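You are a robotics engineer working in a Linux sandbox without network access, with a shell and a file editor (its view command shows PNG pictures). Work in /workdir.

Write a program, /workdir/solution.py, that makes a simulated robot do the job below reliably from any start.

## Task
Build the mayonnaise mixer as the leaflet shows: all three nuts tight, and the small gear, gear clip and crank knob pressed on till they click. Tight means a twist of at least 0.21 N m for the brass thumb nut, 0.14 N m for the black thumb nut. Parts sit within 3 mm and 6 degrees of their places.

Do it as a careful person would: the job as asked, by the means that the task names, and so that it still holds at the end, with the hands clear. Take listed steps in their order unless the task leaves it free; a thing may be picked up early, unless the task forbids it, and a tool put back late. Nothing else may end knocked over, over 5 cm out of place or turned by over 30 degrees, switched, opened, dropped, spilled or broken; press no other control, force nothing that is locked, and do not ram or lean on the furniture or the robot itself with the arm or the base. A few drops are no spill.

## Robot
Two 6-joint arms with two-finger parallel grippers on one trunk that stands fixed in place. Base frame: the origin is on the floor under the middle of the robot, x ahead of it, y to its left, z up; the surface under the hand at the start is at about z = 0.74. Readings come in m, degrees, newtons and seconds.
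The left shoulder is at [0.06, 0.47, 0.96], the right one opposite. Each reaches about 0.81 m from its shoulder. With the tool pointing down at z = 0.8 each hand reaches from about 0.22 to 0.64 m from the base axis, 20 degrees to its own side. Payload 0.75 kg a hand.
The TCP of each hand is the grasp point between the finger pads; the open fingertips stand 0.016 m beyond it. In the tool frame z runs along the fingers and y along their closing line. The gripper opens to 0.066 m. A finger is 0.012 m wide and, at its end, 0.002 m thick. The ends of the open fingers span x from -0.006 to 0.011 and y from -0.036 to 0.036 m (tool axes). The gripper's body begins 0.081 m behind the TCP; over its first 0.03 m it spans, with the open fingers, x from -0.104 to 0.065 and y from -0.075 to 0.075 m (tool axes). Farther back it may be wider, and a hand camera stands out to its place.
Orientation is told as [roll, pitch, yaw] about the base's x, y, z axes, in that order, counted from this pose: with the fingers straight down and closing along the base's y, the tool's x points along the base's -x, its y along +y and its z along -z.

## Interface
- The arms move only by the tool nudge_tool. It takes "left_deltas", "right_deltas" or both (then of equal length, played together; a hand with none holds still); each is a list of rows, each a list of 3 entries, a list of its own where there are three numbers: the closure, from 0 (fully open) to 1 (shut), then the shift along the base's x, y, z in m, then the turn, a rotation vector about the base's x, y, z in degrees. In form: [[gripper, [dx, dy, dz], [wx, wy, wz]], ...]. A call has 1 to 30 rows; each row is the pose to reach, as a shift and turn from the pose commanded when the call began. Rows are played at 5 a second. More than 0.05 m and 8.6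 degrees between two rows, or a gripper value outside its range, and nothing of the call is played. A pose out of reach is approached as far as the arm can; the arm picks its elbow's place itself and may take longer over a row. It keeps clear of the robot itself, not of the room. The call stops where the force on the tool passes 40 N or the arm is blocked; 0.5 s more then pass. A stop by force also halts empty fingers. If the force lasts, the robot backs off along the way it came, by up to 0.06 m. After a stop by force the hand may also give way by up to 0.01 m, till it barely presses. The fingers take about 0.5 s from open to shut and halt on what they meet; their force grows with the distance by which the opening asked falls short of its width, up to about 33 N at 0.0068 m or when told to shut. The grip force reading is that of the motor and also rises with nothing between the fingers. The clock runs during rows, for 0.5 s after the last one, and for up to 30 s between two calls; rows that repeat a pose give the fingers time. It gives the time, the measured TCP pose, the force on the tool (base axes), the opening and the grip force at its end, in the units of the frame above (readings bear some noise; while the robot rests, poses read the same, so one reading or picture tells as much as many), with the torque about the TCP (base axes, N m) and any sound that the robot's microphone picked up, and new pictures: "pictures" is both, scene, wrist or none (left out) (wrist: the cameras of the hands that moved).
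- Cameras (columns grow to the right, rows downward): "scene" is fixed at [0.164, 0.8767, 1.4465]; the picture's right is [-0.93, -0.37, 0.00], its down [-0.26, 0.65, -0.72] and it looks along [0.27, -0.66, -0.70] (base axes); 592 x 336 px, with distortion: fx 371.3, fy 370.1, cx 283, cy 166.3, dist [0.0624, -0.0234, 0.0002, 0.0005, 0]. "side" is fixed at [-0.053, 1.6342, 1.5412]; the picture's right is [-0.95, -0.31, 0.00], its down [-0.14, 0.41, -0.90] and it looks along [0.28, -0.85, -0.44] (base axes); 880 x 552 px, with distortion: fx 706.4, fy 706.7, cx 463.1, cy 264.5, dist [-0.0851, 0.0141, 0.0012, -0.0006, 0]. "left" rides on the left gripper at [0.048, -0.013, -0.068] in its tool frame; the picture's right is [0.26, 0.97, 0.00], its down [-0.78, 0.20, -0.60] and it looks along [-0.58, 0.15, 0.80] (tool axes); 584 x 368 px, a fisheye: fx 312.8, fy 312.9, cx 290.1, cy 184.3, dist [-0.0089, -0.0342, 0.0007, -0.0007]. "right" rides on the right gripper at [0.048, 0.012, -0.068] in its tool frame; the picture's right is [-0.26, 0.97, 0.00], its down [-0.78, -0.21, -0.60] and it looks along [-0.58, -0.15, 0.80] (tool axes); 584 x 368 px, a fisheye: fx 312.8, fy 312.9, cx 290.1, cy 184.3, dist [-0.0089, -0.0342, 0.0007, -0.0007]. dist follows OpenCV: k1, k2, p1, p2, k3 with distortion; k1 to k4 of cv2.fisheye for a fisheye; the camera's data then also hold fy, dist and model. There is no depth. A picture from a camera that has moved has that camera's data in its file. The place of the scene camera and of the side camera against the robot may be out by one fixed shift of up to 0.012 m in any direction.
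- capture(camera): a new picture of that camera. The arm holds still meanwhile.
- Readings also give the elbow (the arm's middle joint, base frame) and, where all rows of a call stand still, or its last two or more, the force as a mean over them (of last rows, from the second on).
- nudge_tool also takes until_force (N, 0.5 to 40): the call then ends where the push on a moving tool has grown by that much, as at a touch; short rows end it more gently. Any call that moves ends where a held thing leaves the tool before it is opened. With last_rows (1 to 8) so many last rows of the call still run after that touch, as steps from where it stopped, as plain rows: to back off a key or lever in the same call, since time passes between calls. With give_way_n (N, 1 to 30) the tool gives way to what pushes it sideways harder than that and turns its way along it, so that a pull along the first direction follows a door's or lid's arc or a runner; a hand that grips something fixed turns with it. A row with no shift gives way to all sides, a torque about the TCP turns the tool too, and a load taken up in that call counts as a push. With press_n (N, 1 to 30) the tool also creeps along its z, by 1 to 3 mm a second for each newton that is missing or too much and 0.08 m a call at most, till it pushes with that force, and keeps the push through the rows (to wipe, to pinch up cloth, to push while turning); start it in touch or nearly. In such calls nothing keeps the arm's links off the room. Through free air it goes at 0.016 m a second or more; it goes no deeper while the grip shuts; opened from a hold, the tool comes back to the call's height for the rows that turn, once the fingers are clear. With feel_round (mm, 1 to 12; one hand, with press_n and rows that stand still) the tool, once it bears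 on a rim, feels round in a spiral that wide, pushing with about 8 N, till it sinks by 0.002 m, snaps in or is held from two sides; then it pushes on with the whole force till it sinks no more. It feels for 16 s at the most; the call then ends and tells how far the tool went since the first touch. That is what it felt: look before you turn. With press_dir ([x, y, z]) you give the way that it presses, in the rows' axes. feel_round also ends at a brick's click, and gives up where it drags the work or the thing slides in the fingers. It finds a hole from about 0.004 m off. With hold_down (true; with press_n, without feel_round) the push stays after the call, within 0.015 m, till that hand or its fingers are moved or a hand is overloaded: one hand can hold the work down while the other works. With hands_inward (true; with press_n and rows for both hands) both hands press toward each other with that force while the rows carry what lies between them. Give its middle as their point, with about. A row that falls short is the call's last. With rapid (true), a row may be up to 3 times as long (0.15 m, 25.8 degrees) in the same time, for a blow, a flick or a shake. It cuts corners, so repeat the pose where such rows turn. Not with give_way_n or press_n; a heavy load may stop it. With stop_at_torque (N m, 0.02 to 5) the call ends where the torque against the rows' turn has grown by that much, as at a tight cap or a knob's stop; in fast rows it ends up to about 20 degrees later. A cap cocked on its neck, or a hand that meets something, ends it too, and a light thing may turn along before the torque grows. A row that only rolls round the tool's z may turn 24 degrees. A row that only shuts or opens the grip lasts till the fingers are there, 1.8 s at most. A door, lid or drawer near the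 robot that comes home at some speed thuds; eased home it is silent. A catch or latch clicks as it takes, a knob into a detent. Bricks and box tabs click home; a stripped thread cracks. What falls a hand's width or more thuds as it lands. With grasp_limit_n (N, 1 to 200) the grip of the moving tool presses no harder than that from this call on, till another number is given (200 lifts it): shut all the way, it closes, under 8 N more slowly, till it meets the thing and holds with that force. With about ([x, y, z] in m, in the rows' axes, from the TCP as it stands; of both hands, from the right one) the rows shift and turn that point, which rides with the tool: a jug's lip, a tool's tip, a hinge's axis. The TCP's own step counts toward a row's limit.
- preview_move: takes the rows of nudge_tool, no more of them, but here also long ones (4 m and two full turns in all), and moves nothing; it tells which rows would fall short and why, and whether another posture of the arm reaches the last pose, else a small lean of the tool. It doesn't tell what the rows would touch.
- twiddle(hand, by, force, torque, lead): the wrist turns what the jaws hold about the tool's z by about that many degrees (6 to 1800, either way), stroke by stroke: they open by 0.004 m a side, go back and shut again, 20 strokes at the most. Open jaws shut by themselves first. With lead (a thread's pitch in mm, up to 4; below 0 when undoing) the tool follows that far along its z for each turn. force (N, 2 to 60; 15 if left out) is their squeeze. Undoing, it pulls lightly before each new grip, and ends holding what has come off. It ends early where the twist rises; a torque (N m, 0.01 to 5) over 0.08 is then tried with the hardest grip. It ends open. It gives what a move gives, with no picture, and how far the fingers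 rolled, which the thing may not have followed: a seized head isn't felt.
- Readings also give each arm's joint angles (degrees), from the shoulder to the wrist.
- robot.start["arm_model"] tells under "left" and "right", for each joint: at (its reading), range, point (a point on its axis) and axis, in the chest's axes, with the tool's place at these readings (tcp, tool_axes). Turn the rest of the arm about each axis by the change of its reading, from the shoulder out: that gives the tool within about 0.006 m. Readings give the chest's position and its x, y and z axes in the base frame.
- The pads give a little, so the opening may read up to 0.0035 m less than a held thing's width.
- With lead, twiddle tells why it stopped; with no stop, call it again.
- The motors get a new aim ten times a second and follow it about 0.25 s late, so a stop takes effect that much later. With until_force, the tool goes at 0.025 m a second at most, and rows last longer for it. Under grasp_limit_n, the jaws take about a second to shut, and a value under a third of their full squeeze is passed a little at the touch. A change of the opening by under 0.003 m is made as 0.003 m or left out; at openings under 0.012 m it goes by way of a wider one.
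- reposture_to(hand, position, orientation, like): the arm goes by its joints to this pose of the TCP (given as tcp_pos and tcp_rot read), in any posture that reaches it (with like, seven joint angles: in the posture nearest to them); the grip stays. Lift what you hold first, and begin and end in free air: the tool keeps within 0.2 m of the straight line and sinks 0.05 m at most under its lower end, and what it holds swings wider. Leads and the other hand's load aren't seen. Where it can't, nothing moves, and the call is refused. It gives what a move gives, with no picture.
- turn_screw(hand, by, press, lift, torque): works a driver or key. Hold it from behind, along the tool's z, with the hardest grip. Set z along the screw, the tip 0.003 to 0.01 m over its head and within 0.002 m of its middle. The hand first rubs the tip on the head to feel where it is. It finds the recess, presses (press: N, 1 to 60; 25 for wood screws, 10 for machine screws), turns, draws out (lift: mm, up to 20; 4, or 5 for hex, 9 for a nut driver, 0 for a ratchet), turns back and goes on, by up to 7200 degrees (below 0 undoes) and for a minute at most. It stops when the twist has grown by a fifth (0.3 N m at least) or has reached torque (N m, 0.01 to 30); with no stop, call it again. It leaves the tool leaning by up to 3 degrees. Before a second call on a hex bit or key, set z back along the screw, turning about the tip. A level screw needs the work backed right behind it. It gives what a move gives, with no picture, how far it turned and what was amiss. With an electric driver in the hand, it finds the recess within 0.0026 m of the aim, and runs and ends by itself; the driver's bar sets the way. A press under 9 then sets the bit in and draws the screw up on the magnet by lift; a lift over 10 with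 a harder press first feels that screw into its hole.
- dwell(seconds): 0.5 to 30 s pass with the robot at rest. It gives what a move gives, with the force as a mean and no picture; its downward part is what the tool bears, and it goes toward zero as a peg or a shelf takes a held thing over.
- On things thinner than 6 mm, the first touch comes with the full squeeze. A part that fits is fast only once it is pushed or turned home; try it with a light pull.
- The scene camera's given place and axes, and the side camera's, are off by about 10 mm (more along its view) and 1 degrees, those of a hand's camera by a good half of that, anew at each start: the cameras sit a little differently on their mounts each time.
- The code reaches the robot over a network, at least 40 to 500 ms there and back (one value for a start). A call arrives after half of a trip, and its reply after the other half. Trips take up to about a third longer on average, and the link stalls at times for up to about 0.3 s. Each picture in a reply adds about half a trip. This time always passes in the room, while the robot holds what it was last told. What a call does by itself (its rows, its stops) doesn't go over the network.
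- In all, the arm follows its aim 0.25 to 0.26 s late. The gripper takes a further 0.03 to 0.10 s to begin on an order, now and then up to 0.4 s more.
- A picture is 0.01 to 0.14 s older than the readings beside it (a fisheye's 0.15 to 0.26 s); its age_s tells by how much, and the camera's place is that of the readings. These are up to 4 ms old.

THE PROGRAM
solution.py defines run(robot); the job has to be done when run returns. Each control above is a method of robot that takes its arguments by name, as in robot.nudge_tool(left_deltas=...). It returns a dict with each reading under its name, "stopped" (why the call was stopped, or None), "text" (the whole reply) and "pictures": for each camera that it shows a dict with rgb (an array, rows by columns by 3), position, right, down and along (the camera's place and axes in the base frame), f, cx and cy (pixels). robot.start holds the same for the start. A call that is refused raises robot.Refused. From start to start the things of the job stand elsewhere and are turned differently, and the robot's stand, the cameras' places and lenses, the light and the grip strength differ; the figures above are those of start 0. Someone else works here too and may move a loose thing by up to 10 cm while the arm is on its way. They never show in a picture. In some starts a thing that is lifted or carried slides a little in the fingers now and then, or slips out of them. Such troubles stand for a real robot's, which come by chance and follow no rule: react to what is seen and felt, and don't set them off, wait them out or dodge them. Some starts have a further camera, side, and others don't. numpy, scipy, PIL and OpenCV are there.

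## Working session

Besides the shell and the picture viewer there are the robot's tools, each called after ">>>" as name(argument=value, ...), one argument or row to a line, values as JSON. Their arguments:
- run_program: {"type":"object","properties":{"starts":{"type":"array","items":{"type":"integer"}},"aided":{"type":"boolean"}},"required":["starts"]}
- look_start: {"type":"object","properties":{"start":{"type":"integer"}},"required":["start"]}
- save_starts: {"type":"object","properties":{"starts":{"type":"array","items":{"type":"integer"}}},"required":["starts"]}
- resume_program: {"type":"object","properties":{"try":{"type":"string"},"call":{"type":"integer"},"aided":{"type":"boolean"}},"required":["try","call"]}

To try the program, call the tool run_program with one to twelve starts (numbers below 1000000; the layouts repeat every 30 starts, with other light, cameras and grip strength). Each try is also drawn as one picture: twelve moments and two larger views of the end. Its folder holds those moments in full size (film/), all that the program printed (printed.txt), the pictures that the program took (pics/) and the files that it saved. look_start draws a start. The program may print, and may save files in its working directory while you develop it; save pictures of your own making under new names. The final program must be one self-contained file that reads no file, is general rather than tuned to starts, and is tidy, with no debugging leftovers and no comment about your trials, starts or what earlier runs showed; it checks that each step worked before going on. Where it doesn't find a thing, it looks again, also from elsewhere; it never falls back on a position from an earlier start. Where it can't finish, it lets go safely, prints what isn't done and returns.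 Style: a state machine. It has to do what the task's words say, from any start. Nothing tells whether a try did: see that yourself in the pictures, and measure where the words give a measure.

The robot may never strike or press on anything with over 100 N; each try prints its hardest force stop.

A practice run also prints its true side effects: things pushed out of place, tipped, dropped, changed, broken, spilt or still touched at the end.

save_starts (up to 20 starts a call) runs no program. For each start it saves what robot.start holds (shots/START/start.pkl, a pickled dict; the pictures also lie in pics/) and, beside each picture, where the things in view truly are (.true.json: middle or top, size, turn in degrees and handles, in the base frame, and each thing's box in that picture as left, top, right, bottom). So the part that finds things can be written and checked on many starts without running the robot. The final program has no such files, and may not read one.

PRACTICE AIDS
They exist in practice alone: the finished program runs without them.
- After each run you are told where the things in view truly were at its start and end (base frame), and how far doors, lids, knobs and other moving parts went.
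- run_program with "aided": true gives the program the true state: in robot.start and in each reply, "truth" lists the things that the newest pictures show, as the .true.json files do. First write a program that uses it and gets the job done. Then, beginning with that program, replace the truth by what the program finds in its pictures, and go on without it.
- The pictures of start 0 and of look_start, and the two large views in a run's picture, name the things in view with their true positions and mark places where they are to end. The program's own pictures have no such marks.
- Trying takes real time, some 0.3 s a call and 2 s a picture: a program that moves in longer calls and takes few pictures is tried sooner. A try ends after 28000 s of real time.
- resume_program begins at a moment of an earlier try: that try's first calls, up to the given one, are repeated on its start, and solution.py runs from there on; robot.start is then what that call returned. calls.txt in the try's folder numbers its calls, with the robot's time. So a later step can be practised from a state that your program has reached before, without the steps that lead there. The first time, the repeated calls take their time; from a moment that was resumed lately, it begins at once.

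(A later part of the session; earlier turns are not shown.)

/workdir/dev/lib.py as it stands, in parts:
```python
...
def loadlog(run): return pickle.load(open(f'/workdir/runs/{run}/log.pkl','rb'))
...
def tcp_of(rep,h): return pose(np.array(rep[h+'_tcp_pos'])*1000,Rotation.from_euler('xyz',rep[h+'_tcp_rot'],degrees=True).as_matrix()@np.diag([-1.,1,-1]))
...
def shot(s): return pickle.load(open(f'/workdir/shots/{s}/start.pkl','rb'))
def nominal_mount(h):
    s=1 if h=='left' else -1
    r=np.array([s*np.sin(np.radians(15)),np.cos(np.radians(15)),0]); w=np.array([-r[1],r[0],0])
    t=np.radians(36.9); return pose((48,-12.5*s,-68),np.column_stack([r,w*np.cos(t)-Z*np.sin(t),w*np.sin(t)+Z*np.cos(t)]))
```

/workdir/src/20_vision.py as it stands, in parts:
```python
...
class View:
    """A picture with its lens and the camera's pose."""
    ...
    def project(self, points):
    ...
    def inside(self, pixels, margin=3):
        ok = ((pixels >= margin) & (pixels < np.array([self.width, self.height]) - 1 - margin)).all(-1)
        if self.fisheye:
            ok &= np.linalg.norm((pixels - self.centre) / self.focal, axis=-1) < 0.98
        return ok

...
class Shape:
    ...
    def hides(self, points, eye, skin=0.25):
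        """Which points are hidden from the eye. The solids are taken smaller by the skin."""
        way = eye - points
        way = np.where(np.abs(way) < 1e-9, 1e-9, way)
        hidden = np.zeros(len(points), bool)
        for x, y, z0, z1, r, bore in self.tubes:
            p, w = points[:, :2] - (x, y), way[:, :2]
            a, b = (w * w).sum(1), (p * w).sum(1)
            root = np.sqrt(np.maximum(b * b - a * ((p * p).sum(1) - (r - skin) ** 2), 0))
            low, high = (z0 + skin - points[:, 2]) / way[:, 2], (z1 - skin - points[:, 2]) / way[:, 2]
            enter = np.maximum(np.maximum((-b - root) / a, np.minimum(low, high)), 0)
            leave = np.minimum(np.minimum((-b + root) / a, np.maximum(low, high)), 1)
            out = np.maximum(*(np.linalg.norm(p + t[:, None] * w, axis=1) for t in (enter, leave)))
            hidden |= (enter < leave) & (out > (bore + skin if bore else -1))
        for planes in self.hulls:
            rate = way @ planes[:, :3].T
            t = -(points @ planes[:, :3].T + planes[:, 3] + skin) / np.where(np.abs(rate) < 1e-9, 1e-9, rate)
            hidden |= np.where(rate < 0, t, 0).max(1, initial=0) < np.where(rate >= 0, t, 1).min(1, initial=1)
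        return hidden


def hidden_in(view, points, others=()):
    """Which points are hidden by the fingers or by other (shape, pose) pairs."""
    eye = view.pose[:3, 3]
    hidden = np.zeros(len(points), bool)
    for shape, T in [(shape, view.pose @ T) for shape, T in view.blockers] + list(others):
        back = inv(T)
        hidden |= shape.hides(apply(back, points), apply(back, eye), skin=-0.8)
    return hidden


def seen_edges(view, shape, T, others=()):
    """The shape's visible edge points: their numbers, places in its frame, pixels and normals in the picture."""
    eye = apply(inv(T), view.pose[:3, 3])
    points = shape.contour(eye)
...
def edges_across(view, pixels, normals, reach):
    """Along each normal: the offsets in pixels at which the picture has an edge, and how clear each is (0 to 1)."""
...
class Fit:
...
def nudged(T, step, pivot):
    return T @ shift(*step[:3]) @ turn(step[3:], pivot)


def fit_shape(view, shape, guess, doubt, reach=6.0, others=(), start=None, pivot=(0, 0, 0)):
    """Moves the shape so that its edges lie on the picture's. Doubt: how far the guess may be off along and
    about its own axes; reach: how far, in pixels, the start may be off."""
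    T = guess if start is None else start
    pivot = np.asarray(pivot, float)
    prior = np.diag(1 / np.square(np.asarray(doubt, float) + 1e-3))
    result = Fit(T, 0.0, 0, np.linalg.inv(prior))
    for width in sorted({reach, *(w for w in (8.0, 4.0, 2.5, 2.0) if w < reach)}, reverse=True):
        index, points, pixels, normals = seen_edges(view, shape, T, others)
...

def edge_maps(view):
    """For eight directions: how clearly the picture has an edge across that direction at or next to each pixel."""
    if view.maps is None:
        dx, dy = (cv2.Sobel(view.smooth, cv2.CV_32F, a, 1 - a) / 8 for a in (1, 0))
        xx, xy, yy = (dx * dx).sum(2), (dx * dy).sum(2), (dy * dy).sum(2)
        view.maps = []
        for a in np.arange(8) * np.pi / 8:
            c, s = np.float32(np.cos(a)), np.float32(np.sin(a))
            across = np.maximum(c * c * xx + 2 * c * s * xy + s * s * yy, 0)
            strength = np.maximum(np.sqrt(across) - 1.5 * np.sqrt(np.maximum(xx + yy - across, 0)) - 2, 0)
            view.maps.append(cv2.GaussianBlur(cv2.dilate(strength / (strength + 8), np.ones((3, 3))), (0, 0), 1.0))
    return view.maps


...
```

```bash
cd /workdir && cat dev/base0.py dev/lib.py dev/cal_base.py dev/cal_base4.py dev/mont.py
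```

```text
import numpy as np, pickle, time, os
from scipy.spatial.transform import Rotation as Rot
R0=np.diag([-1.,1.,-1.])
def rpy(r,p,y): return Rot.from_euler('xyz',[r,p,y],degrees=True).as_matrix()@R0
class Rig:
    def __init__(s,robot):
        s.r=robot; s.last=robot.start; s.log=[]
        s.cmd={h:(np.array(s.last[h+'_tcp_pos']),rpy(*s.last[h+'_tcp_rot'])) for h in('left','right')}
        s.g={'left':0.,'right':0.}
    def meas(s,h): return np.array(s.last[h+'_tcp_pos']),rpy(*s.last[h+'_tcp_rot'])
    def rec(s,name,kw,rep):
        if 'left_tcp_pos' in rep: s.last=rep
        s.log.append(dict(name=name,kw=kw,cmd=dict(s.cmd),rep={k:v for k,v in rep.items() if k!='pictures'},pics={c:{k:v for k,v in p.items()} for c,p in rep.get('pictures',{}).items()}))
        return rep
    def call(s,name,**kw): return s.rec(name,kw,getattr(s.r,name)(**kw))
    def move(s,h,p,R=None,g=None,step=0.03,astep=7,hold=1,**kw):
        p0,Ra=s.cmd[h]; R=Ra if R is None else R; p=np.array(p,float)
        if g is not None: s.g[h]=g
        w=Rot.from_matrix(R@Ra.T).as_rotvec(degrees=True)
        n=int(max(1,np.ceil(np.linalg.norm(p-p0)/step),np.ceil(np.linalg.norm(w)/astep)))
        if n+hold>30:
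            s.move(h,(p+p0)/2,Rot.from_rotvec(w/2,degrees=True).as_matrix()@Ra,step=step,astep=astep,hold=0)
            return s.move(h,p,R,step=step,astep=astep,hold=hold,**kw)
        rows=[[s.g[h],list((p-p0)*min(1,(i+1)/n)),list(w*min(1,(i+1)/n))] for i in range(n+hold)]
        s.cmd[h]=(p,R)
        rep=s.call('nudge_tool',**{h+'_deltas':rows},**kw)
        pm,Rm=s.meas(h)
        if rep['stopped'] or 'reach' in rep['text']: print(h,rep['t'],rep['stopped'],[l for l in rep['text'].split(chr(10)) if 'reach' in l])
        return rep
    def save(s): pickle.dump(s.log,open('log.pkl','wb'))
SH={'left':np.array([0.06,0.47,0.96]),'right':np.array([0.06,-0.47,0.96])}
def radial(h,p,tilt,roll=0):
    """tool leaning outward from the shoulder by tilt, camera on the shoulder's side at roll 0"""
    a=np.degrees(np.arctan2(p[1]-SH[h][1],p[0]-SH[h][0]))
    return rpy(0,-tilt,a)@Rot.from_euler('z',roll,degrees=True).as_matrix()
def slack(h,p,R): return 0.6055-np.linalg.norm(np.array(p)-0.2*R[:,2]-SH[h])
L1,L2,L3=np.hypot(.3,.06),.3,.2; OFF=np.arctan2(.06,.3)
CT=np.array([[0,0,1.],[0,1,0],[-1,0,0]])
def Rx(a): c,s=np.cos(a),np.sin(a); return np.array([[1,0,0],[0,c,-s],[0,s,c]])
def Ry(a): c,s=np.cos(a),np.sin(a); return np.array([[c,0,s],[0,1,0],[-s,0,c]])
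def Rz(a): c,s=np.cos(a),np.sin(a); return np.array([[c,-s,0],[s,c,0],[0,0,1]])
def fk(h,q):
    A=Rz(q[0]); e=SH[h]+A@Ry(q[1]+OFF)@[0,0,L1]; F=A@Ry(q[1]+q[2]-np.pi/2)
    R=F@Rx(q[3])@Ry(q[4])@Rx(q[5])@CT
    return e+F[:,0]*L2+R[:,2]*L3,R
def ik(h,p,R):
    d=np.array(p)-L3*R[:,2]-SH[h]; D=np.linalg.norm(d)
    if D>=L1+L2: return None
    az=np.arctan2(d[1],d[0]); bend=np.pi-np.arccos((L1**2+L2**2-D*D)/(2*L1*L2))
    q1=np.arctan2(np.hypot(d[0],d[1]),d[2])-np.arccos((L1**2+D*D-L2**2)/(2*L1*D))-OFF; q2=bend+OFF
    M=(Rz(az)@Ry(q1+q2-np.pi/2)).T@R@CT.T
    return np.array([az,q1,q2,np.arctan2(M[1,0],-M[2,0]),np.arccos(np.clip(M[0,0],-1,1)),np.arctan2(M[0,1],M[0,2])])
def both(g,path,**kw):
    """path: list of {hand:(p,R)}"""
    a={}
    for h in path[0]:
        p0,Ra=g.cmd[h]
        a[h+'_deltas']=[[g.g[h],list(w[h][0]-p0),list(Rot.from_matrix(w[h][1]@Ra.T).as_rotvec(degrees=True))] for w in path]
        g.cmd[h]=path[-1][h]
    rep=g.call('nudge_tool',**a,**kw)
    if rep['stopped'] or 'reach' in rep['text']: print(rep['t'],rep['stopped'],[l for l in rep['text'].split(chr(10)) if 'reach' in l])
    return rep
def run(robot):
    import traceback
    g=Rig(robot)
    try: main(g,robot)
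    except Exception: print(traceback.format_exc()[-500:])
    g.save()
import glob,pickle,json,sys,os
for _f in sorted(glob.glob('/workdir/src/[0-9]*.py')): exec(compile(open(_f).read(),_f,'exec'),globals())
sys.path.insert(0,'/workdir/dev')
from mont import mont
np.set_printoptions(precision=2,suppress=True,linewidth=170)
def loadlog(run): return pickle.load(open(f'/workdir/runs/{run}/log.pkl','rb'))
def truth_of(rep):
    return [(t['name'],np.array(t['centre'])*1000,t['yaw'],t['tilt']) for t in rep['truth']]
def tcp_of(rep,h): return pose(np.array(rep[h+'_tcp_pos'])*1000,Rotation.from_euler('xyz',rep[h+'_tcp_rot'],degrees=True).as_matrix()@np.diag([-1.,1,-1]))
def ortho(v,x0,x1,y0,y1,z,k=4,T=None):
    xs=np.arange(x1,x0,-1/k); ys=np.arange(y1,y0,-1/k)
    P=np.stack(np.broadcast_arrays(xs[:,None],ys[None,:],z),-1).astype(float)
    if T is not None: P=apply(T,P)
    uv=v.project(P).astype(np.float32)
    im=cv2.remap(np.ascontiguousarray(v.rgb[:,:,::-1]),uv[...,0],uv[...,1],cv2.INTER_CUBIC)
    st=20 if x1-x0>100 else 10
    for x in np.arange(np.ceil(x0/st)*st,x1,st):
        r=int((x1-x)*k); cv2.line(im,(0,r),(12,r),(0,255,255)); cv2.putText(im,f'{x:.0f}',(14,r+4),0,0.4,(0,255,255),1)
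        for y in np.arange(np.ceil(y0/st)*st,y1,st): cv2.circle(im,(int((y1-y)*k),r),1,(255,0,255),-1)
    for y in np.arange(np.ceil(y0/st)*st,y1,st):
        c=int((y1-y)*k); cv2.line(im,(c,0),(c,12),(0,255,255)); cv2.putText(im,f'{y:.0f}',(c-12,24),0,0.4,(0,255,255),1)
    return im
def draw(v,items,k=3,crop=None,others=(),rot=False):
    im=cv2.resize(np.ascontiguousarray(v.rgb[:,:,::-1]),None,fx=k,fy=k,interpolation=cv2.INTER_CUBIC)
    cols=[(255,0,255),(0,255,0),(0,255,255),(255,255,0),(0,0,255)]
    for j,(s,T) in enumerate(items):
        i,P,uv,n=seen_edges(v,s,T,others)
        for u in uv: cv2.circle(im,tuple(np.round(((u+.5)*k-.5)*16).astype(int)),int(0.9*16),cols[j%5],-1,cv2.LINE_AA,4)
    if crop is not None:
        (cx,cy),w,h=crop
        im=cv2.getRectSubPix(im,(int(w*k),int(h*k)),(float(int(cx*k)),float(int(cy*k))))
    return im[::-1,::-1].copy() if rot else im
def zoom(v,c,w,h,k): return draw(v,[],k,(c,w,h))
def bundle(obs,poses,doubt,make,par,sig,widths=(8,5,3,2,2,2),centres=None,verbose=True,minscore=0):
    """obs: (view,pose index,arg,others); make(par,arg)->Shape; sig: prior sd of the free parameters"""
    free=list(sig); par=dict(par); p0=dict(par); poses=[T.copy() for T in poses]; centres=centres or [T.copy() for T in poses]
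    nf=len(free); N=nf+6*len(poses)
    for width in widths:
        rows=[]; cache={}
        for v,j,arg,oth in obs:
            key=repr(arg)
            if key not in cache:
                s=make(par,arg); alt=[]
                for k in free:
                    for e in (1e-3,-1e-3):
                        a=make({**par,k:par[k]+e},arg)
                        if len(a.edges)==len(s.edges): break
                    alt.append((a,e))
                cache[key]=(s,alt)
            s,alt=cache[key]; T=poses[j]
            i,P,uv,n=seen_edges(v,s,T,oth)
            if len(i)<8: rows.append(None); continue
            eye=apply(inv(T),v.pose[:3,3])
            J=[((v.project(apply(T,a.contour(eye)[i]))-uv)*n).sum(1)/e if not np.array_equal(a.edges,s.edges) else np.zeros(len(i)) for a,e in alt]
            J+=[((v.project(apply(nudged(T,st,np.zeros(3)),P))-uv)*n).sum(1)/.01 for st in .01*np.eye(6)]
            o,c=edges_across(v,uv,n,np.ceil(width+1))
            rows.append((np.r_[np.arange(nf),nf+6*j+np.arange(6)],np.array(J).T,o,c,s.edges[i,7]*min(1,300/len(i))))
        pr=np.r_[[1/sig[k]**2 for k in free],np.tile(1/np.square(np.array(doubt)+1e-3),len(poses))]
        so=np.r_[[par[k]-p0[k] for k in free],np.concatenate([np.r_[(inv(C)@T)[:3,3],turn_of(inv(C)@T)] for C,T in zip(centres,poses)])]
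        x=np.zeros(N)
        for sg in np.geomspace(width/2,max(width/4.5,.45),5):
            H=np.diag(pr); b=-pr*(so+x)
            for r in rows:
                if r is None: continue
                ix,J,o,c,w=r; m=o-(J@x[ix])[:,None]; l=c*np.exp(-.5*(m/sg)**2); t=l.sum(1); tr=w/(t+.25)/sg**2
                H[np.ix_(ix,ix)]+=(J*(tr*t)[:,None]).T@J; b[ix]+=J.T@(tr*(l*m).sum(1))
            x+=np.linalg.solve(H,b)
        for a,k in enumerate(free): par[k]+=x[a]
        poses=[nudged(T,x[nf+6*j:nf+6*j+6],np.zeros(3)) for j,T in enumerate(poses)]
    sc=np.array([0 if r is None else ((np.minimum(1.6*r[3],1)*np.exp(-.5*((r[2]-(r[1]@x[r[0]])[:,None])/.8)**2)).max(1)@r[4]/r[4].sum()) for r in rows])
    sd=np.sqrt(np.diag(np.linalg.inv(H)))
    if verbose: print(' '.join(f'{k}={par[k]:.2f}({sd[a]:.2f})' for a,k in enumerate(free))); print('scores',np.percentile(sc,[0,10,50,90]))
    return par,poses,sc
def runviews(run,cam):
    out=[]
    for f in sorted(glob.glob(f'/workdir/runs/{run}/pics/*_{cam}.png')):
        p=json.load(open(f[:-3]+'json')); p['rgb']=cv2.imread(f)[:,:,::-1].copy(); out.append(View(p))
    return out
def shot(s): return pickle.load(open(f'/workdir/shots/{s}/start.pkl','rb'))
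def nominal_mount(h):
    s=1 if h=='left' else -1
    r=np.array([s*np.sin(np.radians(15)),np.cos(np.radians(15)),0]); w=np.array([-r[1],r[0],0])
    t=np.radians(36.9); return pose((48,-12.5*s,-68),np.column_stack([r,w*np.cos(t)-Z*np.sin(t),w*np.sin(t)+Z*np.cos(t)]))
exec(open('/workdir/dev/lib.py').read())
def mountcal(v,h,op=66):
    keep=v.pose; v.pose=nominal_mount(h); s=finger_shape(op); best=None
    for dx in (-7,0,7):
        for dy in (-7,0,7):
            f=fit_shape(v,s,np.eye(4),[5,5,5,.5,.5,.5],reach=14,start=shift(dx,dy,0))
            if best is None or f.score>best.score: best=f
    v.pose=keep; return inv(best.pose)@nominal_mount(h),best.score
def deck(p,s,z=0,at=(0,0)):
    d=Shape(2.0); t=p['dt']
    c=[(p['dx0'],-100),(p['dx1'],-100),(p['dx1'],-p['dw']),(p['dx2'],-p['dw']),(p['dx2'],p['dw']),(p['dx1'],p['dw']),(p['dx1'],100),(p['dx0'],100)]
    d.outline(c,t).outline(c,0,weight=.3).box(p['dx0'],p['dx1'],-100,100,0,t).box(p['dx1']-5,p['dx2'],-p['dw'],p['dw'],0,t)
    d.spacing=1
    for sg in(1,-1):
        d.circle(p['br'],t,(p['px'],sg*p['dpy'])).circle(p['cr'],t,(p['hx'],sg*p['hy']))
    d.circle(p['br'],t)
    d.rod(p['a1r'],t,t+p['a1h'],(p['a1'],0)).circle(p['a1r'],t+p['a1h'],(p['a1'],0),weight=.5)
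    d.rod(p['a2r'],t,t+p['a2h'],(p['a2'],0))
    return s.add(d,z,at)
def make(p,arg):
    s=Shape(4.0); r=p['rr']; H=p['bh']
    if 'b' in arg:
        c=[(p['bx0']+r,-p['by']+r),(p['bx1']-r,-p['by']+r),(p['bx1']-r,p['by']-r),(p['bx0']+r,p['by']-r)]
        s.outline(c,H-r,r).box(p['bx0']+.8,p['bx1']-.8,-p['by']+.8,p['by']-.8,.6,H-.8)
        s.spacing=2.5
        s.circle(p['ri'],H+p['rh'],weight=.5).circle(p['ro'],H+p['rh'],weight=.5).circle(p['ri'],H,weight=.5).circle(p['ro'],H,weight=.5).tube(p['ro'],H,H+p['rh'],bore=p['ri'])
        s.spacing=1.5
        for at in((p['px'],p['py']),(p['px'],-p['py']),(p['qx'],0)):
            s.rod(p['pr'],H,p['ph'],at,weight=.5).circle(p['pr'],p['ph'],at)
            if at[1]: s.rod(p['sr'],p['ph'],p['sh'],at).circle(p['sr'],p['sh'],at,weight=.5)
        s.spacing=8
        s.outline([(p['tx0'],p['ty0']),(p['tx1'],p['ty0']),(p['tx1'],p['ty1']),(p['tx0'],p['ty1'])],p['tz1'],weight=1).box(p['tx0'],p['tx1'],p['ty0'],p['ty1'],p['tz0'],p['tz1'])
        s.outline([(p['tx0'],p['ty0']),(p['tx1'],p['ty0']),(p['tx1'],p['ty1']),(p['tx0'],p['ty1'])],p['tz0'],weight=1)
    if 'd' in arg: deck(p,s,p['dz'],(p['dX'],p['dY']))
    return s
par=dict(dt=10,dx0=-45,dx1=12,dx2=114,dw=22,br=8,px=-15,py=85,dpy=85,cr=15,hx=-27,hy=24,a1=32,a1r=4,a1h=16,a2=88,a2r=4,a2h=28,
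  rr=2,bh=14,bx0=-80,bx1=120,by=105,ri=56,ro=60,rh=5,qx=95,pr=8,ph=105,sr=4,sh=128,tx0=-185,tx1=115,ty0=-390,ty1=390,dz=12,dX=0,dY=-240)
def getviews(run):
    out=[];M={}
    for e in loadlog(run):
        for h,pc in e['pics'].items():
            v=View(pc)
            if h not in M: M[h],sc=mountcal(v,h); print(h,'mount',sc,M[h][:3,3])
            v.blockers=[(finger_shape(66),inv(M[h]))]; v.h=h; v.e=e; v.M=M[h]; out.append(v)
    return out
if __name__=='__main__':
    V=getviews('005_start0'); T0=shift(470,38,752); s=make(par,'bd')
    mont([draw(V[i],[(s,T0)],1.5) for i in (0,5,26,45)],'v/a.png',1,2,0)

def locate(v,s,T0):
    c=[]; tcp=tcp_of(v.e['rep'],v.h)
    for a in range(-12,13,3):
        for b in (-4,0,4):
            c+=slide_shape(v,s,turn(a*tcp[:3,2],tcp[:3,3])@turn(b*tcp[:3,1],tcp[:3,3])@T0,50)
    c.sort(key=lambda x:-x[0])
    return max((fit_shape(v,s,T,[15,15,15,5,5,5],reach=10) for _,T in c[:4]),key=lambda f:f.score)
__name__='x'
exec(open('/workdir/dev/cal_base.py').read())
par,poses=pickle.load(open('/workdir/dev/base_par.pkl','rb'))
par.update(dt=10,dx0=-45,dx1=12,dx2=114,dw=22,br=8,px=-15,py=85,dpy=85,cr=15,hx=-28,hy=24,a1=33,a2=93.5,dz=12,dX=5,dY=-250,rr=3,bh=12,ri=56,ro=60,rh=6,ph=108,sh=128,tz0=-12,tz1=0,bx0=-75,bx1=115,by=105,tx0=-170,tx1=130,ty0=-400,ty1=400)
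V=[];P=[];s=make(par,'bd')
for st,B in((0,(465,48,752)),(6,(465,-102,752)),(1,(515,-52,752))):
    W=getviews(f'005_start{st}')
    for v in W: v.B=B; v.st=st; f=locate(v,s,shift(*B)); V.append(v); P.append(f.pose); v.maps=None
sig={k:1 for k in 'bh ri ro rh ph sh tz0 tz1 bx0 bx1 by pr sr qx a2 a1h a1r a2r dt'.split()}
par,P,sc=bundle([(v,j,'bd',()) for j,v in enumerate(V)],P,[20,20,20,8,8,8],make,par,sig,widths=(3,2,2,2,2))
out=[dict(st=v.st,h=v.h,score=c,rep=v.e['rep'],cmd=v.e['cmd'][v.h],cam_rep=v.pose,M=v.M,cam=shift(*v.B)@inv(T)@v.pose) for v,T,c in zip(V,P,sc)]
pickle.dump((par,out),open('/workdir/dev/armdata.pkl','wb'))
import cv2,sys,numpy as np
def mont(files,out,k=1.5,cols=2,rot=True):
    ims=[]
    for f in files:
        im=cv2.imread(f) if isinstance(f,str) else f
        if rot: im=im[::-1,::-1]
        im=cv2.resize(im,None,fx=k,fy=k,interpolation=cv2.INTER_CUBIC)
        if isinstance(f,str): cv2.putText(im,f.split('/')[-1][:-4],(5,18),0,0.6,(0,255,255),2)
        ims.append(im)
    h=max(i.shape[0] for i in ims); w=max(i.shape[1] for i in ims)
    ims=[cv2.copyMakeBorder(i,0,h-i.shape[0],0,w-i.shape[1],0) for i in ims]
    while len(ims)%cols: ims.append(ims[0]*0)
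    cv2.imwrite(out,np.vstack([np.hstack(ims[i:i+cols]) for i in range(0,len(ims),cols)]))
if __name__=='__main__':
    mont(sys.argv[5:],sys.argv[1],float(sys.argv[2]),int(sys.argv[3]),int(sys.argv[4]))
```

View /workdir/start0/pics/000_scene.png

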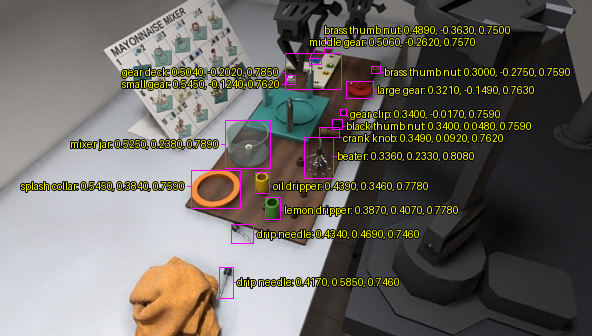

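```bash
cd /workdir && ls runs/004_start0/pics runs/005_start0/pics | head -90; cat shots/0/pics/000_scene.true.json | head -c 2500; ls v
```

```text
runs/004_start0/pics:
000_left.json
000_left.png
000_right.json
000_right.png
000_scene.json
000_scene.png
000_side.json
000_side.png
002_left.json
002_left.png
004_left.json
004_left.png
005_left.json
005_left.png
006_left.json
006_left.png
008_left.json
008_left.png
009_left.json
009_left.png
010_left.json
010_left.png
012_left.json
012_left.png
013_left.json
013_left.png

runs/005_start0/pics:
000_left.json
000_left.png
000_right.json
000_right.png
000_scene.json
000_scene.png
000_side.json
000_side.png
003_left.json
003_left.png
005_left.json
005_left.png
006_left.json
006_left.png
008_left.json
008_left.png
009_left.json
009_left.png
011_left.json
011_left.png
012_left.json
012_left.png
014_left.json
014_left.png
015_left.json
015_left.png
016_left.json
016_left.png
018_left.json
018_left.png
019_left.json
019_left.png
020_left.json
020_left.png
022_left.json
022_left.png
023_left.json
023_left.png
025_left.json
025_left.png
026_left.json
026_left.png
027_left.json
027_left.png
029_left.json
029_left.png
030_left.json
030_left.png
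031_left.json
031_left.png
033_left.json
033_left.png
034_left.json
034_left.png
036_left.json
036_left.png
040_right.json
040_right.png
041_right.json
041_right.png
043_right.json
{"time_s": 0.0, "things": [{"name": "mixer jar", "centre": [0.525, 0.238, 0.789], "size": [0.109, 0.109, 0.075], "yaw": -90.0, "tilt": 0, "foot_top_z": [0.752, 0.827], "box": [225, 120, 270, 168]}, {"name": "beater", "centre": [0.336, 0.233, 0.808], "size": [0.073, 0.065, 0.112], "yaw": 26.0, "tilt": 0, "foot_top_z": [0.752, 0.864], "box": [304, 137, 333, 178]}, {"name": "splash collar", "centre": [0.545, 0.384, 0.759], "size": [0.116, 0.116, 0.014], "yaw": -7.0, "tilt": 0, "foot_top_z": [0.752, 0.766], "box": [191, 170, 240, 208]}, {"name": "gear deck", "centre": [0.504, -0.202, 0.785], "size": [0.2, 0.159, 0.042], "yaw": -90.0, "tilt": 0, "foot_top_z": [0.764, 0.806], "box": [285, 53, 341, 89]}, {"name": "middle gear", "centre": [0.506, -0.262, 0.757], "size": [0.044, 0.044, 0.01], "yaw": 103.0, "tilt": 0, "foot_top_z": [0.752, 0.762], "box": [309, 58, 321, 64]}, {"name": "large gear", "centre": [0.321, -0.149, 0.763], "size": [0.085, 0.085, 0.023], "yaw": -94.0, "tilt": 0, "foot_top_z": [0.752, 0.775], "box": [346, 81, 373, 98]}, {"name": "oil dripper", "centre": [0.439, 0.346, 0.778], "size": [0.03, 0.03, 0.053], "yaw": 125.0, "tilt": 0, "foot_top_z": [0.752, 0.805], "box": [255, 172, 269, 193]}, {"name": "drip needle", "centre": [0.434, 0.469, 0.746], "size": [0.016, 0.016, 0.06], "yaw": 47.0, "tilt": 83, "foot_top_z": [0.732, 0.759], "box": [231, 224, 253, 243]}, {"name": "lemon dripper", "centre": [0.387, 0.407, 0.778], "size": [0.03, 0.03, 0.053], "yaw": -72.0, "tilt": 0, "foot_top_z": [0.752, 0.805], "box": [265, 197, 280, 219]}, {"name": "drip needle", "centre": [0.417, 0.585, 0.746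], "size": [0.016, 0.016, 0.06], "yaw": 17.0, "tilt": 83, "foot_top_z": [0.731, 0.76], "box": [219, 267, 233, 298]}, {"name": "brass thumb nut", "centre": [0.3, -0.275, 0.759], "size": [0.03, 0.03, 0.015], "yaw": -39.0, "tilt": 0, "foot_top_z": [0.752, 0.767], "box": [371, 66, 380, 73]}, {"name": "brass thumb nut", "centre": [0.489, -0.363, 0.75], "size": [0.03, 0.03, 0.015], "yaw": 66.0, "tilt": 23, "foot_top_z": [0.735, 0.765], "box": [324, 48, 333, 53]}, {"name": "small gear", "centre": [0.545, -0.124, 0.762], "size": [0.028, 0.03, 0.021], "yaw": -90.0, "tilt": 0, "foot_top_z": [0.752, 0.773], "box": [286, 75, 295, 84]}, {"name": "gear clip", "centre": [0.34, -0.017, 0.759], "size": [0.017, 0.017, 0.014], "yaw": -90.0, "tilt": 0, "foot_top_z": [0.752, 0.766], "box": [340, 109, 346, 115]}, {"name": "black thumb nut", "centre": [0.34, 0.048, 0.759], "size": [0.027, 0.a.png
ov0.png
ov1.png
ov2.png
s0_left.png
s0_right.png
s0_scene.png
s0_side.png
```

```bash
cd /workdir && python3 dev/mont.py v/a.png 1 3 1 runs/004_start0/pics/0{04,05,06,08,09,10,12,13,02}_left.png && python3 -c "
import cv2; print(cv2.imread('v/a.png').shape)"
```

```text
(1104, 1752, 3)
```

View /workdir/v/a.png

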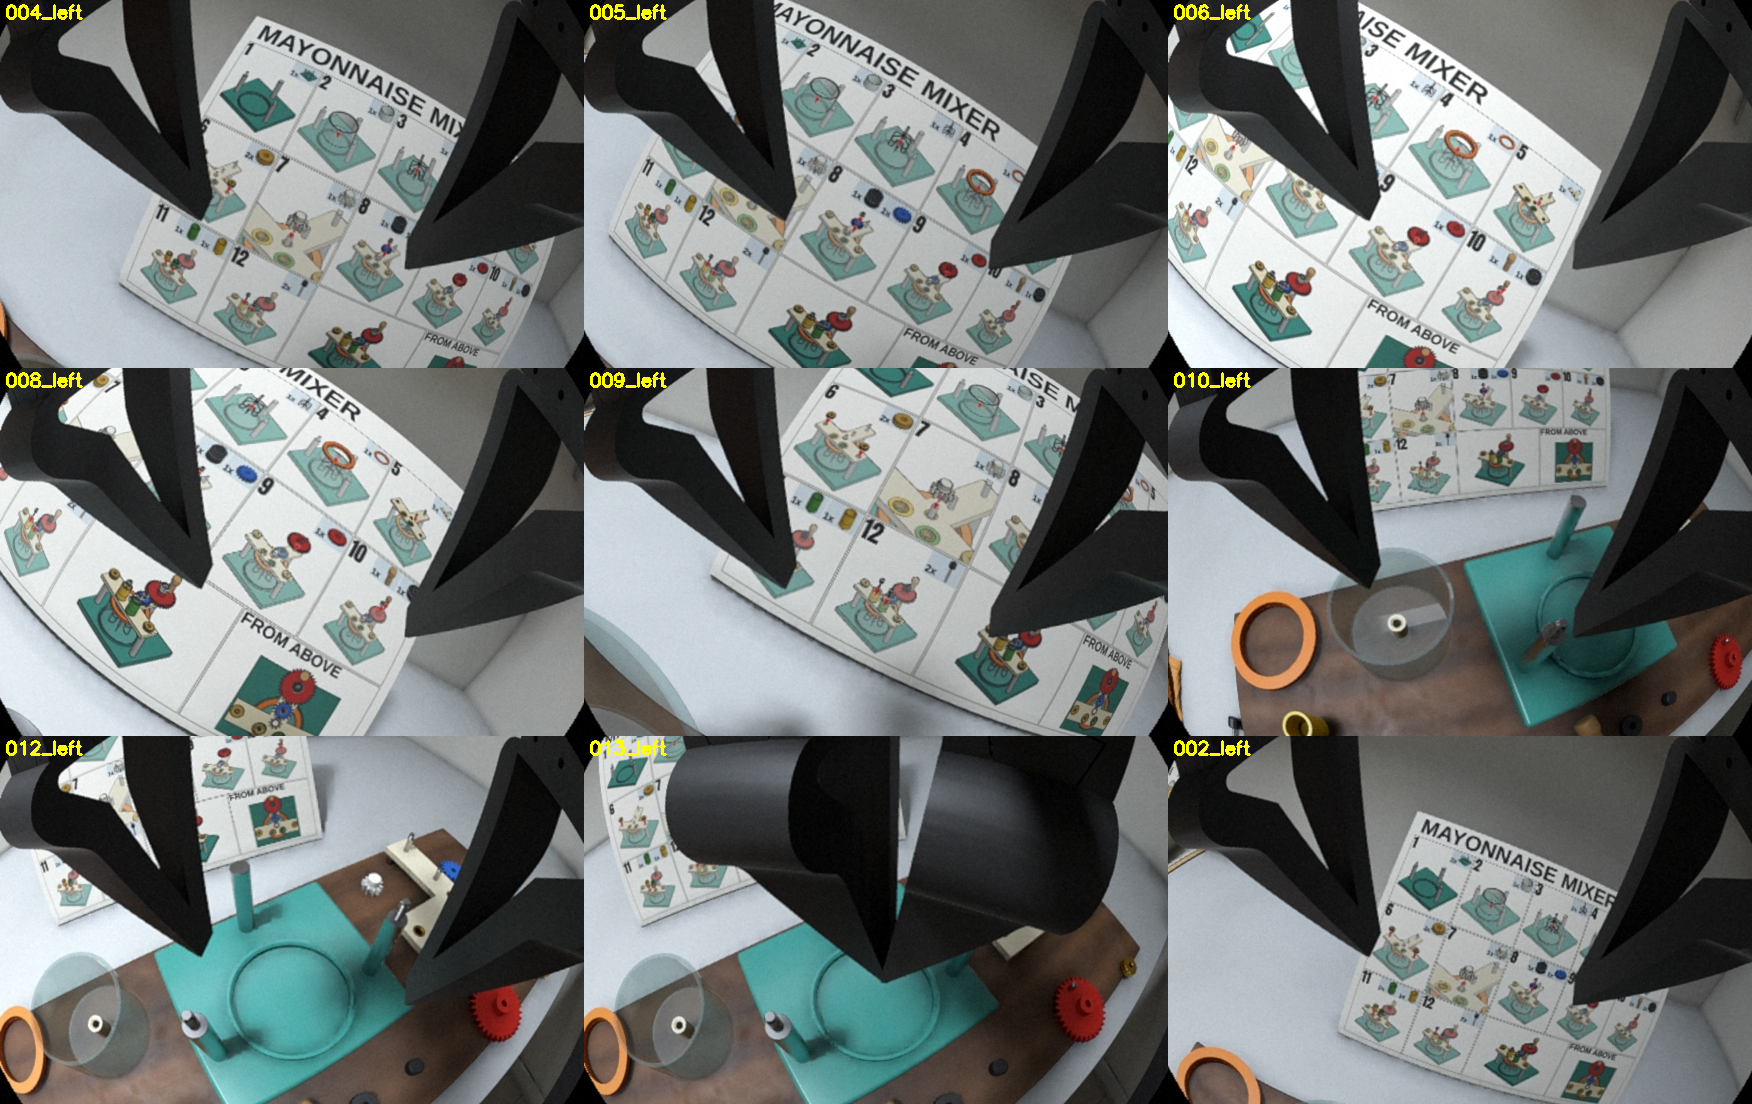

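```bash
cd /workdir && head -c 700 runs/005_start0/calls.txt; ls runs/005_start0 runs/005_start0/film | head -30; cat > dev/t.py <<'E'
exec(open('/workdir/dev/lib.py').read())
np.set_printoptions(precision=3)
for s in (0,1,7,21,24):
    r=shot(s); print(s,r['chest position'],r['chest axes'], r['pictures'].keys())
    for h in ('left','right'):
        v=View(r['pictures'][h]); M=inv(tcp_of(r,h))@v.pose; print('  ',h,gap(M,nominal_mount(h)),M[:3,3])
print(r['arm_model']['right']); print({k:v for k,v in r['pictures']['left'].items() if k!='rgb'})
for e in loadlog('006_start0'):
    if e['name']=='nudge_tool': print(e['kw'].get('left_deltas',[[None]])[-1][0],e['rep']['left_opening'],e['rep']['left_grasp_force'],end=' | ')
E
python3 dev/t.py
```

```text
1 1.7 s nudge_tool
2 5.0 s nudge_tool
3 7.7 s nudge_tool
4 10.7 s nudge_tool
5 14.4 s nudge_tool
6 16.5 s nudge_tool
7 20.0 s nudge_tool
8 24.0 s nudge_tool
9 26.6 s nudge_tool
10 29.2 s nudge_tool
11 31.6 s nudge_tool
12 34.8 s nudge_tool
13 37.0 s nudge_tool
14 39.5 s nudge_tool
15 41.5 s nudge_tool
16 44.5 s nudge_tool
17 47.3 s nudge_tool
18 49.7 s nudge_tool
19 51.6 s nudge_tool
20 54.0 s nudge_tool
21 55.8 s nudge_tool
22 57.8 s nudge_tool
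23 59.9 s nudge_tool
24 63.3 s nudge_tool
25 67.3 s nudge_tool
26 69.6 s nudge_tool
27 71.0 s nudge_tool
28 75.2 s nudge_tool
29 78.8 s nudge_tool
30 81.8 s nudge_tool
31 83.8 s nudge_tool
32 85.6 s nudge_tool
33 90.6 s nudge_tool
34 93.6 s nudge_tooruns/005_start0:
calls.txt
film
film.png
log.pkl
pics
printed.txt
solution.py

runs/005_start0/film:
00_0s.png
01_14s.png
02_27s.png
03_35s.png
04_47s.png
05_60s.png
06_75s.png
07_91s.png
08_103s.png
09_109s.png
10_124s.png
11_141s.png
0 [-0.0001, -0.0, 0.9599] [[1.0, 0.0, 0.0], [0.0, 1.0, 0.0], [0.0, 0.0, 1.0]] dict_keys(['scene', 'right', 'left', 'side'])
   left (1.4063319794738791, 0.21399938698576207) [ 47.557 -13.693 -67.402]
   right (1.3979243595478996, 0.3627873319095282) [ 46.892  12.142 -68.774]
1 [-0.0, -0.0, 0.9599] [[1.0, 0.0, 0.0], [0.0, 1.0, 0.0], [0.0, 0.0, 1.0]] dict_keys(['scene', 'right', 'left', 'side'])
   left (1.708467900401311, 0.3831134613916955) [ 47.124 -11.103 -67.553]
   right (0.997931999950525, 0.2969629897272401) [ 48.31   13.169 -68.672]
7 [0.0001, 0.0001, 0.9599] [[1.0, 0.0, 0.0], [0.0, 1.0, 0.0], [0.0, 0.0, 1.0]] dict_keys(['scene', 'right', 'left', 'side'])
   left (1.9890237047874169, 0.31537718199607756) [ 46.922 -13.153 -66.461]
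   right (1.6684336915716589, 0.35721374825125335) [ 46.861  13.422 -68.797]
21 [-0.0, 0.0001, 0.96] [[1.0, 0.0, 0.0], [0.0, 1.0, 0.0], [0.0, 0.0, 1.0]] dict_keys(['scene', 'right', 'left', 'side'])
   left (1.4345567723455062, 0.28568402159935036) [ 48.063 -13.757 -67.312]
   right (1.2256315810612453, 0.3428524694327924) [ 47.174  12.083 -68.804]
24 [-0.0002, 0.0001, 0.96] [[1.0, 0.0004, 0.0], [-0.0004, 1.0, 0.0], [0.0, 0.0, 1.0]] dict_keys(['scene', 'right', 'left', 'side'])
   left (1.706901715256094, 0.29401667630504535) [ 46.419 -12.423 -67.362]
   right (1.217022752676115, 0.21614838583700557) [ 47.257  13.33  -68.49 ]
{'at': [53.58, 24.49, 0.0, 73.0, 0.07, 83.84, 53.18], 'range': [[-175.0, 175.0], [-104.0, 70.0], [0.0, 0.0], [2.0, 178.0], [-175.0, 175.0], [-105.0, 126.0], [-175.0, 175.0]], 'point': [[0.06, -0.47, -0.0481], [0.06, -0.47, 0.0], [0.06, -0.47, 0.0], [0.166, -0.3263, 0.2483], [0.2837, -0.1667, 0.2223], [0.3426, -0.087, 0.2092], [0.3411, -0.0888, 0.1045]], 'axis': [[0.0, 0.0, 1.0], [-0.8047, 0.5937, 0.0], [0.0, 0.0, 0.0], [-0.8047, 0.5937, 0.0], [0.5886, 0.7978, -0.1303], [-0.8046, 0.5938, 0.0011], [-0.0146, -0.0179, -0.9997]], 'slides': [False, False, False, False, False, False, False], 'tcp': [0.3397, -0.0905, 0.0095], 'tool_axes': [[-0.9999, -0.006, 0.0139], [-0.0062, 0.9998, -0.0178], [-0.0138, -0.0179, -0.9997]]}
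{'position': array([0.253, 0.178, 1.153]), 'right': array([-0.253,  0.967,  0.019]), 'down': array([0.784, 0.193, 0.59 ]), 'along': array([ 0.567,  0.165, -0.807]), 'f': 312.8, 'cx': 290.1, 'cy': 184.3, 'fy': 312.9, 'dist': array([-0.009, -0.034,  0.001, -0.001]), 'model': 'fisheye', 'age_s': 0.202}Traceback (most recent call last):
  File "/workdir/dev/t.py", line 8, in <module>
    for e in loadlog('006_start0'):
             ~~~~~~~^^^^^^^^^^^^^^
  File "<string>", line 6, in loadlog
FileNotFoundError: [Errno 2] No such file or directory: '/workdir/runs/006_start0/log.pkl'
```

```bash
cd /workdir && cp src/40_arm.py dev/old_arm.py && cp -r src dev/src_old && cat > src/10_geometry.py <<'E'
from dataclasses import dataclass

import cv2
import numpy as np
from scipy.spatial import ConvexHull
from scipy.spatial.transform import Rotation

# ----------------------------------------------------------------------------
# Geometry. Lengths are in millimetres and angles in degrees; a pose is a 4 x 4 matrix. Places are told in the
# mixer's frame: its origin is on the tray under the jar's axis, x points to the crank and z up.
# ----------------------------------------------------------------------------
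X, Y, Z = np.eye(3)


def unit(v):
    v = np.asarray(v, float)
    return v / np.maximum(np.linalg.norm(v, axis=-1, keepdims=True), 1e-12)


def norm(v):
    return float(np.linalg.norm(v))


def angle(a, b):
    return np.degrees(np.arccos(np.clip((unit(a) * unit(b)).sum(-1), -1, 1)))


def wrap(degrees, period=360.0):
    return (degrees + period / 2) % period - period / 2


def heading(v):
    return np.degrees(np.arctan2(v[..., 1], v[..., 0]))


def pose(at=(0, 0, 0), axes=np.eye(3)):
    T = np.zeros(np.broadcast_shapes(np.shape(at)[:-1], np.shape(axes)[:-2]) + (4, 4))
    T[..., :3, :3], T[..., :3, 3], T[..., 3, 3] = axes, at, 1
    return T


def shift(x=0.0, y=0.0, z=0.0):
    return pose(np.stack(np.broadcast_arrays(x, y, z), -1))


def spin(axis, degrees):
    """Turns about the axis of that number."""
    a = np.radians(degrees)
    T = np.zeros(np.shape(a) + (4, 4))
    i, j = (axis + 1) % 3, (axis + 2) % 3
    T[..., 3, 3] = T[..., axis, axis] = 1
    T[..., i, i] = T[..., j, j] = np.cos(a)
    T[..., j, i], T[..., i, j] = np.sin(a), -np.sin(a)
    return T


def turn(vector, about=(0, 0, 0)):
    """The turn by a rotation vector about a point."""
    R = cv2.Rodrigues(np.radians(np.asarray(vector, float)))[0]
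    return pose(about - R @ np.asarray(about, float), R)


def turn_of(T):
    return Rotation.from_matrix(T[..., :3, :3]).as_rotvec(degrees=True)


def inv(T):
    back = np.swapaxes(T[..., :3, :3], -1, -2)
    return pose(-(back @ T[..., :3, 3:])[..., 0], back)


def apply(T, points):
    points = np.asarray(points, float)
    if T.ndim > 2 and points.ndim > 1:
        return points @ np.swapaxes(T[..., :3, :3], -1, -2) + T[..., None, :3, 3]
    return points @ T[:3, :3].T + T[:3, 3] if T.ndim == 2 else T[..., :3, :3] @ points + T[..., :3, 3]


def swing(a, b, about=(0, 0, 0)):
    """The shortest turn that takes direction a to direction b."""
    axis = np.cross(a, b)
    if norm(axis) < 1e-9:
        axis = np.cross(a, X if abs(unit(a)[0]) < 0.9 else Y)
    return turn(unit(axis) * angle(a, b), about)


def blend(A, B, share):
    return pose(A[:3, 3] + share * (B[:3, 3] - A[:3, 3]), (turn(share * turn_of(B @ inv(A))) @ A)[:3, :3])


def twist(A, B):
    """The shift and turn that lead from pose B to pose A."""
    return np.concatenate([A[..., :3, 3] - B[..., :3, 3], turn_of(A @ inv(B))], -1)


def gap(A, B):
    """Distance and angle between two poses."""
    step = twist(A, B)
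    return norm(step[:3]), norm(step[3:])


def grid(*values):
    """Every combination of the values, as one array for each."""
    return [a.ravel() for a in np.meshgrid(*values, indexing='ij')]


E
python3 - <<'E'
import re
s=open('/workdir/src/20_vision.py').read()
a=s.index('def fit_shape'); b=s.index('def edge_maps')
s=s[:a]+'''def fit_shape(views, shape, guess, doubt, reach=6.0, others=(), start=None, pivot=(0, 0, 0)):
    """Moves the shape so that its edges lie on those of the pictures. Doubt: how far the guess may be off along
    and about its own axes; reach: how far, in pixels, the start may be off."""
    T = guess if start is None else start
    pivot = np.asarray(pivot, float)
    prior = np.diag(1 / np.square(np.asarray(doubt, float) + 1e-3))
    result = Fit(T, 0.0, 0, np.linalg.inv(prior))
    for width in sorted({reach, *(w for w in (8.0, 4.0, 2.5, 2.0) if w < reach)}, reverse=True):
        rows = []
        for view in views:
            index, points, pixels, normals = seen_edges(view, shape, T, others)
            if len(index) >= 8:
                rate = ((view.project(apply(T, points + 0.01 * np.eye(3)[:, None])) - pixels) * normals).sum(2).T / 0.01
                rows.append((*edges_across(view, pixels, normals, np.ceil(width + 1)),
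                             np.column_stack([rate, np.radians(np.cross(points - pivot, rate))]),
                             shape.edges[index, 7] * min(1.0, 150 / len(index))))
        if not rows:
            return result
        offsets, clear, slopes, weights = (np.concatenate(column) for column in zip(*rows))
        off = inv(guess) @ T
        so_far = np.r_[apply(off, pivot) - pivot, turn_of(off)]
        step = np.zeros(6)
        for sigma in np.geomspace(width / 2, max(width / 4.5, 0.45), 5):
            miss = offsets - (slopes @ step)[:, None]
            likely = clear * np.exp(-0.5 * (miss / sigma) ** 2)
            total = likely.sum(1)
            trust = weights / (total + 0.25) / sigma ** 2
            normal = (slopes * (trust * total)[:, None]).T @ slopes + prior
            step += np.linalg.solve(normal, slopes.T @ (trust * (likely * miss).sum(1)) - prior @ (so_far + step))
        T = nudged(T, step, pivot)
        found = (np.minimum(1.6 * clear, 1) * np.exp(-0.5 * ((offsets - (slopes @ step)[:, None]) / 0.8) ** 2)).max(1)
        result = Fit(T, float(found @ weights / weights.sum()), len(weights), np.linalg.inv(normal))
    return result


'''+s[b:]
s=s.replace('''        return hidden


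def hidden_in''','''        return hidden

    def distance(self, points):
        """How far the points are from the solids; below zero inside."""
        least = np.full(points.shape[:-1], np.inf)
        for x, y, z0, z1, r, bore in self.tubes:
            out = np.hypot(points[..., 0] - x, points[..., 1] - y)
            aside = np.maximum(out - r, bore - out) if bore else out - r
            along = np.maximum(z0 - points[..., 2], points[..., 2] - z1)
            least = np.minimum(least, np.where((aside > 0) & (along > 0), np.hypot(aside, along), np.maximum(aside, along)))
        for planes in self.hulls:
            least = np.minimum(least, (points @ planes[:, :3].T + planes[:, 3]).max(-1))
        return least


def hidden_in''')
open('/workdir/src/20_vision.py','w').write(s)
E
python3 - <<'E'
import pickle
par,out=pickle.load(open('/workdir/dev/armdata.pkl','rb')); print({k:round(v,1) for k,v in par.items()})
E
cat runs/006_start0/printed.txt | head -30; ls runs/006_start0
```

```text
{'dt': np.float64(9.7), 'dx0': -45, 'dx1': 12, 'dx2': 114, 'dw': 22, 'br': 8, 'px': -15, 'py': 85, 'dpy': 85, 'cr': 15, 'hx': -28, 'hy': 24, 'a1': 33, 'a1r': np.float64(3.8), 'a1h': np.float64(17.0), 'a2': np.float64(93.6), 'a2r': np.float64(3.8), 'a2h': np.float64(28.0), 'rr': 3, 'bh': np.float64(17.4), 'bx0': np.float64(-73.8), 'bx1': np.float64(114.2), 'by': np.float64(104.1), 'ri': np.float64(56.0), 'ro': np.float64(60.8), 'rh': np.float64(-0.2), 'qx': np.float64(93.8), 'pr': np.float64(8.7), 'ph': np.float64(107.7), 'sr': np.float64(3.8), 'sh': np.float64(127.9), 'tx0': -170, 'tx1': 130, 'ty0': -400, 'ty1': 400, 'dz': 12, 'dX': 5, 'dY': -250, 'tz0': np.float64(-8.0), 'tz1': np.float64(-2.1)}
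Traceback (most recent call last):
  File "solution.py", line 83, in run
    both(g,path+path[-1:]); g.log[-1]['tag']=f'dither{pi}'
    ~~~~^^^^^^^^^^^^^^^^^^
  File "solution.py", line 60, in both
    rep=g.call('nudge_tool',**a,**kw)
  File "solution.py", line 15, in call
    def call(s,name,**kw): return s.rec(name,kw,getattr(s.r,name)(**kw))
                                                ~~~~~~~~~~~~~~~~~^^^^^^
Refused: row 2 steps farther than a row can; nothing moved
calls.txt
film
film.png
pics
printed.txt
solution.py
```

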